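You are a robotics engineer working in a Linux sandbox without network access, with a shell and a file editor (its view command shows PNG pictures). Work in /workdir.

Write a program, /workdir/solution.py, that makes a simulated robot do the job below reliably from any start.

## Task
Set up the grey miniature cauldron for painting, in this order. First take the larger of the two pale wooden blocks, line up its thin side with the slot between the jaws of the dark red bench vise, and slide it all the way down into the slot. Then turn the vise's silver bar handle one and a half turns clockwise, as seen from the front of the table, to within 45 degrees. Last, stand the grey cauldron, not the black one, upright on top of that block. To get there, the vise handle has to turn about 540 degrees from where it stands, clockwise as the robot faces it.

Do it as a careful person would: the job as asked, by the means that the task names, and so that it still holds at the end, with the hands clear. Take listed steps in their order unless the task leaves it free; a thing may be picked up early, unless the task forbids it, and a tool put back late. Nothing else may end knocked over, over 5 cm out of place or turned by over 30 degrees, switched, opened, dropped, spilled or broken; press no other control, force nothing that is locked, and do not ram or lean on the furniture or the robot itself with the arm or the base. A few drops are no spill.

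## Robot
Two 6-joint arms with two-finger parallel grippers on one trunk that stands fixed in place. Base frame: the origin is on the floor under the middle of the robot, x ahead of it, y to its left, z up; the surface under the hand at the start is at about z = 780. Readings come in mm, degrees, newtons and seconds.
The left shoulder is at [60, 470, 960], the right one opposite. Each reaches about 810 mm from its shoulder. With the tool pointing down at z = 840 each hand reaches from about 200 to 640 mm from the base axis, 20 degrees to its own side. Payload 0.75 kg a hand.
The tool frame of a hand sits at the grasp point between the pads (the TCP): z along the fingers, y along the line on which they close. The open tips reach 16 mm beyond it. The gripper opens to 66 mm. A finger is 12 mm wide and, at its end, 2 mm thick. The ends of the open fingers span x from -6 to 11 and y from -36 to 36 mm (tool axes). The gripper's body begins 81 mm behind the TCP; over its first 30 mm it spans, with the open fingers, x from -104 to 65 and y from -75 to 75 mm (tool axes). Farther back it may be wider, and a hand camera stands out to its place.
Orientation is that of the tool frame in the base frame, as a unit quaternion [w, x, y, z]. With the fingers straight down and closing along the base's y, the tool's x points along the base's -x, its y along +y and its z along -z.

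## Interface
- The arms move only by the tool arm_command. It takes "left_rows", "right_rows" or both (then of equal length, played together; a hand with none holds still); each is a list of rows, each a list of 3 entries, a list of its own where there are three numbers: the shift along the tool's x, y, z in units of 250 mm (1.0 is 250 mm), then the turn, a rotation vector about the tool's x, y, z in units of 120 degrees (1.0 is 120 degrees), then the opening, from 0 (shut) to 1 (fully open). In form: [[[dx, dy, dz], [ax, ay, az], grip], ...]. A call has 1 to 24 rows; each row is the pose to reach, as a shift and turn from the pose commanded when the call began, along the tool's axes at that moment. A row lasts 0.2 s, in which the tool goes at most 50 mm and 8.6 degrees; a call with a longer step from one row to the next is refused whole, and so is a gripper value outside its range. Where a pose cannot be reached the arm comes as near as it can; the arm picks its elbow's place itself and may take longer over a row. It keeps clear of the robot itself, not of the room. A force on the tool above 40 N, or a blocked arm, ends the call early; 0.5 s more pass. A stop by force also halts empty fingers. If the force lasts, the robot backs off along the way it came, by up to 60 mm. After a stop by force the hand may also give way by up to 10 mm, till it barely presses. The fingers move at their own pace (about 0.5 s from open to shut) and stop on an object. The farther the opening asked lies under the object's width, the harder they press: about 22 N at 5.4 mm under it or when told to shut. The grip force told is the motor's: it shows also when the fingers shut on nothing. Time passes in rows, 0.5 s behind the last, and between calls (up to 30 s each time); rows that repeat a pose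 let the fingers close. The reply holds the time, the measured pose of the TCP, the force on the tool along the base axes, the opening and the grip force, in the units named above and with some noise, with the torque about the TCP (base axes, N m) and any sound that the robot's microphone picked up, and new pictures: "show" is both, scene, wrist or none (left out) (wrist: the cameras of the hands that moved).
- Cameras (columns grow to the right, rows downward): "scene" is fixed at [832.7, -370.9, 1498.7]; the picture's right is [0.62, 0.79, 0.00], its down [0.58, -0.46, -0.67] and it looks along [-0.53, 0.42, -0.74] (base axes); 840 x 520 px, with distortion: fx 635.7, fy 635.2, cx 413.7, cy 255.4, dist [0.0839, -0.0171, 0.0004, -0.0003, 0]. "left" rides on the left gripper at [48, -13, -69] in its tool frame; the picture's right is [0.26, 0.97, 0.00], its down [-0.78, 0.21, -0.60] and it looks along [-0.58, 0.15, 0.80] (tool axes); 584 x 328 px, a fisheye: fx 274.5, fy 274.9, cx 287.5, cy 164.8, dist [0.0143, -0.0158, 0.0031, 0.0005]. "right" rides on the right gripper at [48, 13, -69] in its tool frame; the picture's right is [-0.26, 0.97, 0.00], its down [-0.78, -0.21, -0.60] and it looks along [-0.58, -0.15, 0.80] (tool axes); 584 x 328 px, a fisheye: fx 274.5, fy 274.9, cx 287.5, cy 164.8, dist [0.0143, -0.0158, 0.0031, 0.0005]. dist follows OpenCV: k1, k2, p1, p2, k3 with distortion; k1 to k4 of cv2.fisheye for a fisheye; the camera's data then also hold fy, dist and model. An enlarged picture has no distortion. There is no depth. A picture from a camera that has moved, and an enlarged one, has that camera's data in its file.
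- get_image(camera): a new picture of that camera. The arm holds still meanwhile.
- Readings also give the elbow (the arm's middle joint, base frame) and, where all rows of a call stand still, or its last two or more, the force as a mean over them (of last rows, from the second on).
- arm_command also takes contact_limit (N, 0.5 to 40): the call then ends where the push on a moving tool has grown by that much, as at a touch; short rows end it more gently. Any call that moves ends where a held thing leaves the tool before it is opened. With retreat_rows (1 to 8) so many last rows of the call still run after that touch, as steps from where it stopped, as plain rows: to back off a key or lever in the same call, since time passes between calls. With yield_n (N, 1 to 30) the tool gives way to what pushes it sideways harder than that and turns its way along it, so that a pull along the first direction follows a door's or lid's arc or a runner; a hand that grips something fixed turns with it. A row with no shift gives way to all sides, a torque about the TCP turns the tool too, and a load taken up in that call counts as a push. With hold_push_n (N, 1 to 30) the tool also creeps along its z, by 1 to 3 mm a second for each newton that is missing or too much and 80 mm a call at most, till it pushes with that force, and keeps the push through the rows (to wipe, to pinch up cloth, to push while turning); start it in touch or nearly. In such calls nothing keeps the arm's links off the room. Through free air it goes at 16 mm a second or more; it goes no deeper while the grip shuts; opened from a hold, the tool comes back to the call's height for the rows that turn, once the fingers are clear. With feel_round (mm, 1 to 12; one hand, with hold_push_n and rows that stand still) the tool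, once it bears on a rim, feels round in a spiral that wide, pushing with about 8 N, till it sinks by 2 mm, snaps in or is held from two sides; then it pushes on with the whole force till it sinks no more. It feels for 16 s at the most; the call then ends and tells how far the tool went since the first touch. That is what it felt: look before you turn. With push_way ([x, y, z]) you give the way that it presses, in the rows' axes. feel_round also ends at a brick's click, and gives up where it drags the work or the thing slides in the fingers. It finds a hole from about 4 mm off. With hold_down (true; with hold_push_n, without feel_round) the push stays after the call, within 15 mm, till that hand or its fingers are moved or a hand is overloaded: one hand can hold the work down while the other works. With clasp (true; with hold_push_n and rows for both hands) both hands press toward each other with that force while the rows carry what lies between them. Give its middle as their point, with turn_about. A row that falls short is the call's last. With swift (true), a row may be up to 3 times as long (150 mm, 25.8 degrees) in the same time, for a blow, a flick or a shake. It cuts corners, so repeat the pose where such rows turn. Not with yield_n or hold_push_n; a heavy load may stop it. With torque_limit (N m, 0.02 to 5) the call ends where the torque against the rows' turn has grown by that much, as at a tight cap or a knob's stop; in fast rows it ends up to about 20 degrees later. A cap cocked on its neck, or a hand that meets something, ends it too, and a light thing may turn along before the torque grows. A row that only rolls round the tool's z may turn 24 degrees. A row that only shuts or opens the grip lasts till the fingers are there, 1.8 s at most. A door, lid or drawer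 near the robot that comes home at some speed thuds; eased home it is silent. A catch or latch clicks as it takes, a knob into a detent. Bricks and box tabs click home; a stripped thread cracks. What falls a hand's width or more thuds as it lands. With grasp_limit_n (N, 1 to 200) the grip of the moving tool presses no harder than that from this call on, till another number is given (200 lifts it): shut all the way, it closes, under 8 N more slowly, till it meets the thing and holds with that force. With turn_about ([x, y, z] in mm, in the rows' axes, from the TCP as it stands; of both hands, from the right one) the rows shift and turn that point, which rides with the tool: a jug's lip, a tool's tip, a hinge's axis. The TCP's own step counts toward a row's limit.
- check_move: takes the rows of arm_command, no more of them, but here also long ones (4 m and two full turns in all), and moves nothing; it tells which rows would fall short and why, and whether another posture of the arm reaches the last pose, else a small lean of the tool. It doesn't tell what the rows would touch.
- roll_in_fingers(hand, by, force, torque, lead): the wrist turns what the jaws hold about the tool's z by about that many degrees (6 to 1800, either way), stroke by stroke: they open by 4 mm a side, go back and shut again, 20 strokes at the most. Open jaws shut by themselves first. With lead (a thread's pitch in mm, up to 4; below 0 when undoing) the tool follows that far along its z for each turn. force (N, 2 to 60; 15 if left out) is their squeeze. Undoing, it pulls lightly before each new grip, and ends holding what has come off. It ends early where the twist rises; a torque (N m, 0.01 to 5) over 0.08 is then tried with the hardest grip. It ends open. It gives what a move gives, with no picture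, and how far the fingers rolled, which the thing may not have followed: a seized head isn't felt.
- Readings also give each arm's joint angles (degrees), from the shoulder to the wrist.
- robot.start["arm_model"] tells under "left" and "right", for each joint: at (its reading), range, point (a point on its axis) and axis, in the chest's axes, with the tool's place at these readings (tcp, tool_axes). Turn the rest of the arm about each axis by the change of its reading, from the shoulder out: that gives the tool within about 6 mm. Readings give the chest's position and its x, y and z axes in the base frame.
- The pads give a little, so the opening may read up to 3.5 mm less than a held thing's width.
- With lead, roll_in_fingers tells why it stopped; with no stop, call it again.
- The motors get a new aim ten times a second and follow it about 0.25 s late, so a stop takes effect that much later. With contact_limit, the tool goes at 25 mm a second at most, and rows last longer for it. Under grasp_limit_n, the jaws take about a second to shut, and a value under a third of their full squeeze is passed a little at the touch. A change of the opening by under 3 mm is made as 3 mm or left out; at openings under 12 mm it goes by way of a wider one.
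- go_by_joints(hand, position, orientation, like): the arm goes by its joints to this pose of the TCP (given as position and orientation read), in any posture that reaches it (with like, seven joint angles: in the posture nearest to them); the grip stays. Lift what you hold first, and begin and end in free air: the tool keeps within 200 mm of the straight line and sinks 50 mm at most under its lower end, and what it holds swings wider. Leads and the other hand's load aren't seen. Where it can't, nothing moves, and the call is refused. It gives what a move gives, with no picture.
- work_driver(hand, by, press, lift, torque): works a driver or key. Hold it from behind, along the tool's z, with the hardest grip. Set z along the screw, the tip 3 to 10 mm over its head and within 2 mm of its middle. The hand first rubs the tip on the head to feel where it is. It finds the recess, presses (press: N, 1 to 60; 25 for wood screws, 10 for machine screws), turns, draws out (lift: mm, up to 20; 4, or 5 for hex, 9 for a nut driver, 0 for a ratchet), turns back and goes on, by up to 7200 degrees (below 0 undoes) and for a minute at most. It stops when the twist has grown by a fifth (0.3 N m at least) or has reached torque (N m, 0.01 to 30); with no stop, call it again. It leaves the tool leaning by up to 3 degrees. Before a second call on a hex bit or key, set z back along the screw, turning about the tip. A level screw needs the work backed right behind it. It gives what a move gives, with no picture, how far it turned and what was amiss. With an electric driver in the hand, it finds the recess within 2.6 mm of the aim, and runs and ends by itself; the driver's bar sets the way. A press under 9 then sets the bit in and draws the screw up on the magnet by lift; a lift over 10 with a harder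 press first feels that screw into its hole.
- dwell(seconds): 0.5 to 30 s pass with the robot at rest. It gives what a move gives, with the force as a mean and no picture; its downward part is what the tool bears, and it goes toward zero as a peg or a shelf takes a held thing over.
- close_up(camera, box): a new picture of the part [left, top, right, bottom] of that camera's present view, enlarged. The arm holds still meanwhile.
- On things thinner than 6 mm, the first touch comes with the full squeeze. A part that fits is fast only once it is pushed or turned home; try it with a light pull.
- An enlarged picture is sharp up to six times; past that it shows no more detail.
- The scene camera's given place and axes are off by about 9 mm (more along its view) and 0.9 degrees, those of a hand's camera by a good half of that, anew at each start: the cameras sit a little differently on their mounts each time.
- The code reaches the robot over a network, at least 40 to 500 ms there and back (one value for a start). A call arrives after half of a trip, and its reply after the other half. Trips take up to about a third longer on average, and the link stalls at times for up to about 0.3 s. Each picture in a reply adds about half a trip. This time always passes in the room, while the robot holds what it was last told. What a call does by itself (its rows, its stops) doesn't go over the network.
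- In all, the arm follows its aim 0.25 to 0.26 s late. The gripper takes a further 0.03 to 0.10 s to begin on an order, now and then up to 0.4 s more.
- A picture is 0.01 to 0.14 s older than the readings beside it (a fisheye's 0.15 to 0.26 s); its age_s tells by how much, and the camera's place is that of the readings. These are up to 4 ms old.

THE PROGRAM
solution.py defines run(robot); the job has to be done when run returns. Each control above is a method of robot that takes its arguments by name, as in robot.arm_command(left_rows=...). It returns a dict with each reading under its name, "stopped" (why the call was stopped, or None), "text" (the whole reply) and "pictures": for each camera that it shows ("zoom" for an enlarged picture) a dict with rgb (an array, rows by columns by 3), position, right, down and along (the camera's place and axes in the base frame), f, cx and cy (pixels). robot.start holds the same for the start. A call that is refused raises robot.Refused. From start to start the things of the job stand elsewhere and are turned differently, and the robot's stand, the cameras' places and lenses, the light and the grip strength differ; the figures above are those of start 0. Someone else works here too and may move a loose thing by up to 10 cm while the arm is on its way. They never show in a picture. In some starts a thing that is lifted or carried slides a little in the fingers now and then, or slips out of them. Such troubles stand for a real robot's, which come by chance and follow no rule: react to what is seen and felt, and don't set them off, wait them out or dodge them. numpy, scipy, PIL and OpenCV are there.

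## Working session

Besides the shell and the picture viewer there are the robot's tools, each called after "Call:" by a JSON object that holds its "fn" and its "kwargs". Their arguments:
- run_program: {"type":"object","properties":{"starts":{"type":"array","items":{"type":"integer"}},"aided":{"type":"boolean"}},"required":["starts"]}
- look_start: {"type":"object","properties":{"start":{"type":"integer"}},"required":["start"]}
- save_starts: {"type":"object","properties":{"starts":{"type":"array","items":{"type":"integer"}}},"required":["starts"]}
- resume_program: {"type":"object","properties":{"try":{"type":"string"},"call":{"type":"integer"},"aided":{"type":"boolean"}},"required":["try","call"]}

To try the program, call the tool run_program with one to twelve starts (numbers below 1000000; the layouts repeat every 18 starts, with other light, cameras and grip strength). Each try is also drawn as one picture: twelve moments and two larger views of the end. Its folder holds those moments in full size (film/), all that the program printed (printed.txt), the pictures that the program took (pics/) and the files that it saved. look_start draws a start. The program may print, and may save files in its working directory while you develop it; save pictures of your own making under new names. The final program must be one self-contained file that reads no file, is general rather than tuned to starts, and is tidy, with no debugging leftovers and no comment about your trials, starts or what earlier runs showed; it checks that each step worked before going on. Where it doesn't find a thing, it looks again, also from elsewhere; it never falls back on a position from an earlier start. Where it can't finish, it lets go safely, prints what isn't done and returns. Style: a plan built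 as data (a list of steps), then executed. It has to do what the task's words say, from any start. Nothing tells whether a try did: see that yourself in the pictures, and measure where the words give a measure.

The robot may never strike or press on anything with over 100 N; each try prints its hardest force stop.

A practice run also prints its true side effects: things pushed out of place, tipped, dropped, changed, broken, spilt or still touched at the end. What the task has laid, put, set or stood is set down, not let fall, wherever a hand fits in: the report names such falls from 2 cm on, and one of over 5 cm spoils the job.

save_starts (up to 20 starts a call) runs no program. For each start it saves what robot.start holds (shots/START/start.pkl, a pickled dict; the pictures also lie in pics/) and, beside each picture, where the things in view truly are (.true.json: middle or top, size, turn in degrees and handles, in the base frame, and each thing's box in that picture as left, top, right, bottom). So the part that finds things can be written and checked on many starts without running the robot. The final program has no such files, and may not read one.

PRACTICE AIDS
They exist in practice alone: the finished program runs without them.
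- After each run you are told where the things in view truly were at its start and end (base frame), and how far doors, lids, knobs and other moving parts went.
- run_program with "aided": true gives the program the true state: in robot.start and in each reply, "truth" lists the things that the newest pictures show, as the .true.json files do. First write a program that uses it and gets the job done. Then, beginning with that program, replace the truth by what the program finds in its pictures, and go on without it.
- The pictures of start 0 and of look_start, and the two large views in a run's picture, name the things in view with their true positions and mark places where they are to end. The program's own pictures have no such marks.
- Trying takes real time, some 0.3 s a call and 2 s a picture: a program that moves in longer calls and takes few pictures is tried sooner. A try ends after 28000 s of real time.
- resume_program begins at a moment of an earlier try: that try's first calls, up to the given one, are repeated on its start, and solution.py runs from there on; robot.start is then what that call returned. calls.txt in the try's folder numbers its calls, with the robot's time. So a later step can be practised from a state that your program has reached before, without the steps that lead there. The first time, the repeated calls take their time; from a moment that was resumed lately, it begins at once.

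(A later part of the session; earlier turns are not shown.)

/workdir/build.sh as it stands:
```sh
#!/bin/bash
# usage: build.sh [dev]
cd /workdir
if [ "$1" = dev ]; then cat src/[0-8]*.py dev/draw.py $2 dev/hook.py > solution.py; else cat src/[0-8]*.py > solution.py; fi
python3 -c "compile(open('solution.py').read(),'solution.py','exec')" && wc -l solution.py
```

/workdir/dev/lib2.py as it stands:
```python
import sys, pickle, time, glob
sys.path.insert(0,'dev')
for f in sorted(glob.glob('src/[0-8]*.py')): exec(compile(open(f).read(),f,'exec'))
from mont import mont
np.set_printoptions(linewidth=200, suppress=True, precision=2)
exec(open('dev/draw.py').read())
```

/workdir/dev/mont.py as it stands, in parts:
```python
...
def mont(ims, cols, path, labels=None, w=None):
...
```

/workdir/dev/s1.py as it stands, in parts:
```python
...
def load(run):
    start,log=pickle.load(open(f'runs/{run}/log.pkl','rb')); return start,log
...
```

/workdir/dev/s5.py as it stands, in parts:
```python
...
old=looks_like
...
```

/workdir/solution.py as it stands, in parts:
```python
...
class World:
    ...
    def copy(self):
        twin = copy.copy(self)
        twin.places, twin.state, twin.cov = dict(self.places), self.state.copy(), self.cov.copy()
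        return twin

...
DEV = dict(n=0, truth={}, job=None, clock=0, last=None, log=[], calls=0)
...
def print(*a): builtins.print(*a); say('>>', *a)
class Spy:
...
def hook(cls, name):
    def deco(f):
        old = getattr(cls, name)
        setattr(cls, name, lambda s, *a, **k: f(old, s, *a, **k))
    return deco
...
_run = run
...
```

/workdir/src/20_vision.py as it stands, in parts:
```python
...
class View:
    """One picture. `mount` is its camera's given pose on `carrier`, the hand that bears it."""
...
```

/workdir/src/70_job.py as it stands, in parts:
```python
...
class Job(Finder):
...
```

```bash
cd /workdir && ls runs/020_start28 | grep -v '^v[0-9]' ; cp solution.py tmp/sol_020.py; mkdir -p tmp/shots; cat > dev/dump.py <<'E'
"""replay a run with its own dev build and keep, for each picture, the belief and the truth"""
import sys, os, pickle, copy
sol, name = sys.argv[1:3]
d = '/workdir/tmp/replay_' + name; os.makedirs(d, exist_ok=True); src = open(sol).read(); os.chdir(d)
exec(compile(src, sol, 'exec'))
class End(BaseException): pass
class Replay:
    class Refused(Exception): pass
    def __init__(s): s.start, s.log = pickle.load(open(f'/workdir/runs/{name}/log.pkl', 'rb')); s.n = 0
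    def __getattr__(s, k):
        def g(**kw):
            if s.n >= len(s.log): raise End()
            n, _, r = s.log[s.n]; s.n += 1
            if n != k: builtins.print('diverged', name, s.n); raise End()
            return r
        return g
OUT = []
def flush(): pass
@hook(Cell, 'picture')
def _(old, s, *a, **k):
    v = old(s, *a, **k); w = s.world
    OUT.append(dict(n=DEV['n'], pic=v.data, side=v.carrier, read=s.hands[v.carrier].read, balance=copy.copy(s.balances[v.carrier]),
                    places=dict(w.places), state=w.state.copy(), cov=w.cov.copy(), truth=copy.deepcopy(DEV['truth']), vise=DEV.get('vise'),
                    hands={k: (h.joints.copy(), h.gap, h.read.copy()) for k, h in s.hands.items()}, call=DEV['calls']))
    if DEV['n'] >= int(sys.argv[3]): raise End()
    return v
R = Replay()
try: _run(Spy(R))
except End: pass
pickle.dump((R.start, OUT), open('/workdir/tmp/shots/%s.pkl' % name, 'wb')); builtins.print(name, len(OUT))
E
for r in 28 29 30 31 32 33; do grep -c ' pic ' runs/020_start$r/debug.txt; done
export OMP_NUM_THREADS=1
( (python3 dev/dump.py /workdir/tmp/sol_020.py 020_start28 92;  python3 dev/dump.py /workdir/tmp/sol_020.py 020_start32 200 ) | grep -v Setback > tmp/d1.txt 2>&1 &
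(python3 dev/dump.py /workdir/tmp/sol_020.py 020_start29 40; python3 dev/dump.py /workdir/tmp/sol_020.py 020_start30 40; python3 dev/dump.py /workdir/tmp/sol_020.py 020_start31 45; python3 dev/dump.py /workdir/tmp/sol_020.py 020_start33 70 ) | grep -v Setback > tmp/d2.txt 2>&1 & wait ); cat tmp/d1.txt tmp/d2.txt
```

```text
calls.txt
debug.txt
film
film.png
log.pkl
pics
printed.txt
solution.py
140
74
52
54
75
87
Still running in the background as job /tmp/bash_jobs.1000/d8622e072060 (pid 6020).
```

```bash
cd /workdir; tail -n 12 /tmp/bash_jobs.1000/d8622e072060/stdout; tail -n 5 /tmp/bash_jobs.1000/d8622e072060/stderr; ls -la tmp/shots; cat dev/draw.py dev/mont.py | head -50
cat > dev/sh.py <<'E'
"""offline access to the dumped pictures: shot(run, n) -> job, view, truth"""
exec(open('dev/lib2.py').read())
class Fake:
    Refused=Exception
    def __init__(s,start): s.start=start
_C={}
def shots(run):
    if run not in _C: _C[run]=pickle.load(open(f'tmp/shots/{run}.pkl','rb'))
    return _C[run]
def shot(run,n):
    start,out=shots(run); d=out[n-1]; job=Job(Fake(start)); w=job.world
    for k,(j,g,r) in d['hands'].items():
        h=job.hands[k]; h.joints=h.seen_at=j; h.gap=g; h.read=r
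    w.places,w.state,w.cov=dict(d['places']),d['state'].copy(),d['cov'].copy()
    if d['vise'] is not None:
        job.worker,job.watcher=sorted(job.hands.values(),key=lambda h:-h.outward*d['vise'][1])
    tr={}
    for k,t in (('block','wooden block'),('cauldron','miniature cauldron')):
        t=d['truth'].get(t)
        if t and d['vise'] is not None: tr[k]=(np.array(t['centre'])-d['vise'],t['yaw']+90,t['tilt'])
    return job,View(d['pic'],d['side'],d['read'],d['balance']),tr
E
cat > dev/a1.py <<'E'
exec(open('dev/sh.py').read())
ims=[];L=[]
for run,n in [('020_start29',19),('020_start29',21),('020_start30',17),('020_start31',17),('020_start28',17),('020_start28',34),('020_start28',76),('020_start28',77)]:
    job,v,tr=shot(run,n); ims.append(v.rgb.clip(0,255).astype(np.uint8)); L.append('%s %d'%(run[-2:],n)); print(run,n,v.rgb.shape,tr)
mont(ims,2,'pics/a.png',L,640)
E
python3 dev/a1.py
```

```text
74
52
54
75
87
020_start28 92
Done. The handle has turned 546 degrees.
020_start32 75
020_start29 40
020_start30 40
020_start31 45
020_start33 70
total 263620
drwxr-xr-x  2 agent agent     4096 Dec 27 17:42 .
drwxr-xr-x 10 agent agent     4096 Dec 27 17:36 ..
-rw-r--r--  1 agent agent 68156358 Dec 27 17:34 020_start28.pkl
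-rw-r--r--  1 agent agent 29680264 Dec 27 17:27 020_start29.pkl
-rw-r--r--  1 agent agent 29234829 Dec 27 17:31 020_start30.pkl
-rw-r--r--  1 agent agent 33594093 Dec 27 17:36 020_start31.pkl
-rw-r--r--  1 agent agent 57021456 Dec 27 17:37 020_start32.pkl
-rw-r--r--  1 agent agent 52226938 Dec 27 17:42 020_start33.pkl
COL = {'red': (0, 255, 0), 'steel': (0, 200, 255), 'black': (255, 255, 0), 'grey': (255, 0, 255), 'wood': (0, 0, 255), '': (255, 255, 255)}
def overlay(world, view, scale=1, gain=1.0, names=None):
    im = cv2.resize(np.clip(view.rgb * gain, 0, 255).astype(np.uint8), None, fx=scale, fy=scale, interpolation=cv2.INTER_CUBIC)
    cam = world.camera(view, world.state)
    every = [*world.hands, *world.places]
    for n in names or every:
        o = Outline(view, world.shape(n), inv(cam) @ world.pose(n), world.parts([m for m in every if m != n], cam), 5 / scale)
        for (u, v), c in zip((o.pixels + .5) * scale - .5, o.inner):
            cv2.circle(im, (int(round(u * 16)), int(round(v * 16))), 10, COL.get(c, (255, 255, 255)), -1, cv2.LINE_AA, 4)
    return np.ascontiguousarray(im[::-1, ::-1])
import sys, pickle, numpy as np, cv2
def mont(ims, cols, path, labels=None, w=None):
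    w = w or max(i.shape[1] for i in ims)
    ims=[cv2.resize(i,(w,int(round(i.shape[0]*w/i.shape[1]))),interpolation=cv2.INTER_AREA if w<i.shape[1] else cv2.INTER_CUBIC) for i in ims]
    h = max(i.shape[0] for i in ims)
    rows = (len(ims)+cols-1)//cols
    W = np.zeros((rows*h, cols*w, 3), np.uint8)
    for k, i in enumerate(ims):
        i=np.ascontiguousarray(i).copy()
        if labels: cv2.putText(i, str(labels[k]), (5, 18), cv2.FONT_HERSHEY_SIMPLEX, .6, (0,255,255), 2)
        W[k//cols*h:k//cols*h+i.shape[0], k%cols*w:k%cols*w+i.shape[1]] = i
    cv2.imwrite(path, W[..., ::-1])
if __name__ == '__main__':
    L = pickle.load(open(sys.argv[1], 'rb'))
    mont([l['pic']['rgb'] for l in L], 3, sys.argv[2], [l['tag'] for l in L], 584)
020_start29 19 (328, 584, 3) {'block': (array([105.,  -4.,  12.]), 22.0, 90), 'cauldron': (array([-221.,  -90.,   24.]), 0.0, 0)}
020_start29 21 (584, 584, 3) {'block': (array([105.,  -4.,  12.]), 22.0, 90), 'cauldron': (array([-221.,  -90.,   24.]), 0.0, 0)}
020_start30 17 (328, 584, 3) {'block': (array([-62., 228.,  17.]), 116.0, 94), 'cauldron': (array([-221.,  -90.,   24.]), 0.0, 0)}
020_start31 17 (328, 584, 3) {'block': (array([13., 77., 12.]), 181.0, 90), 'cauldron': (array([-221.,  -90.,   24.]), 0.0, 0)}
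020_start28 17 (328, 584, 3) {'block': (array([-62., 128.,  22.]), 93.0, 90), 'cauldron': (array([-221.,  -90.,   24.]), 0.0, 0)}
020_start28 34 (328, 584, 3) {'block': (array([-62., 128.,  22.]), 93.0, 90), 'cauldron': (array([-221.,  -90.,   24.]), 0.0, 0)}
020_start28 76 (328, 584, 3) {'block': (array([ 1.,  1., 50.]), 90.0, 90), 'cauldron': (array([-110.,  -65.,   26.]), 166.0, 174)}
020_start28 77 (584, 584, 3) {'block': (array([ 1.,  1., 50.]), 90.0, 90), 'cauldron': (array([-110.,  -65.,   26.]), 166.0, 174)}
```

View /workdir/pics/a.png

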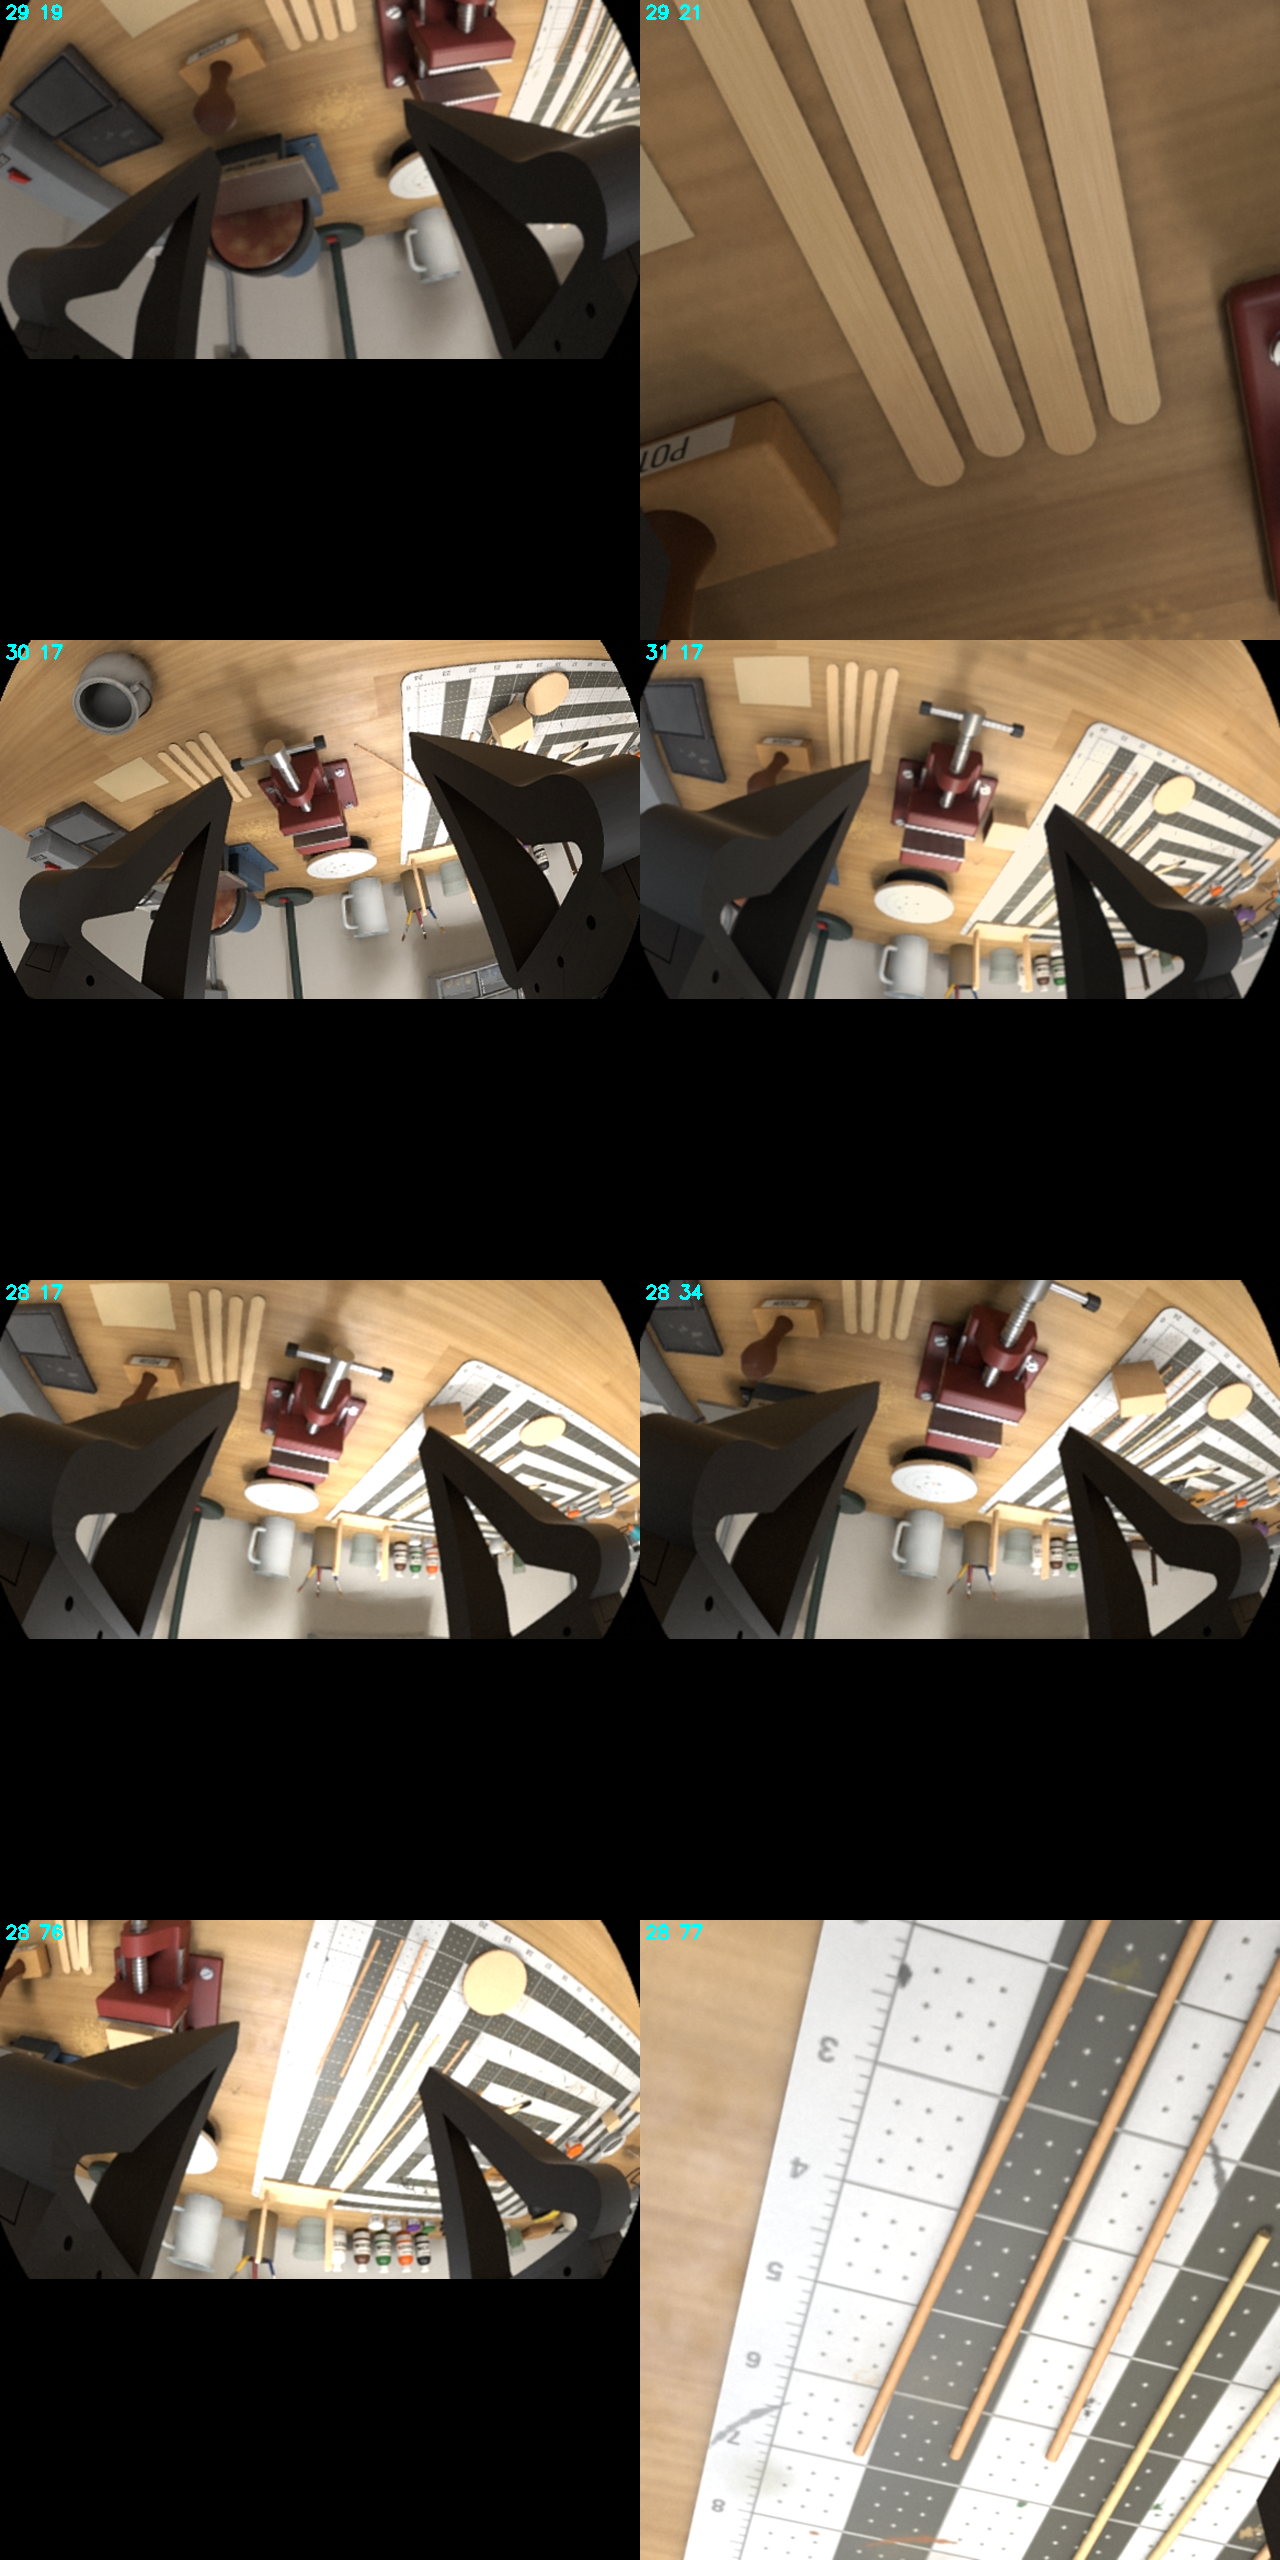

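```bash
cd /workdir && ./build.sh dev
```

```text
1480 solution.py
```

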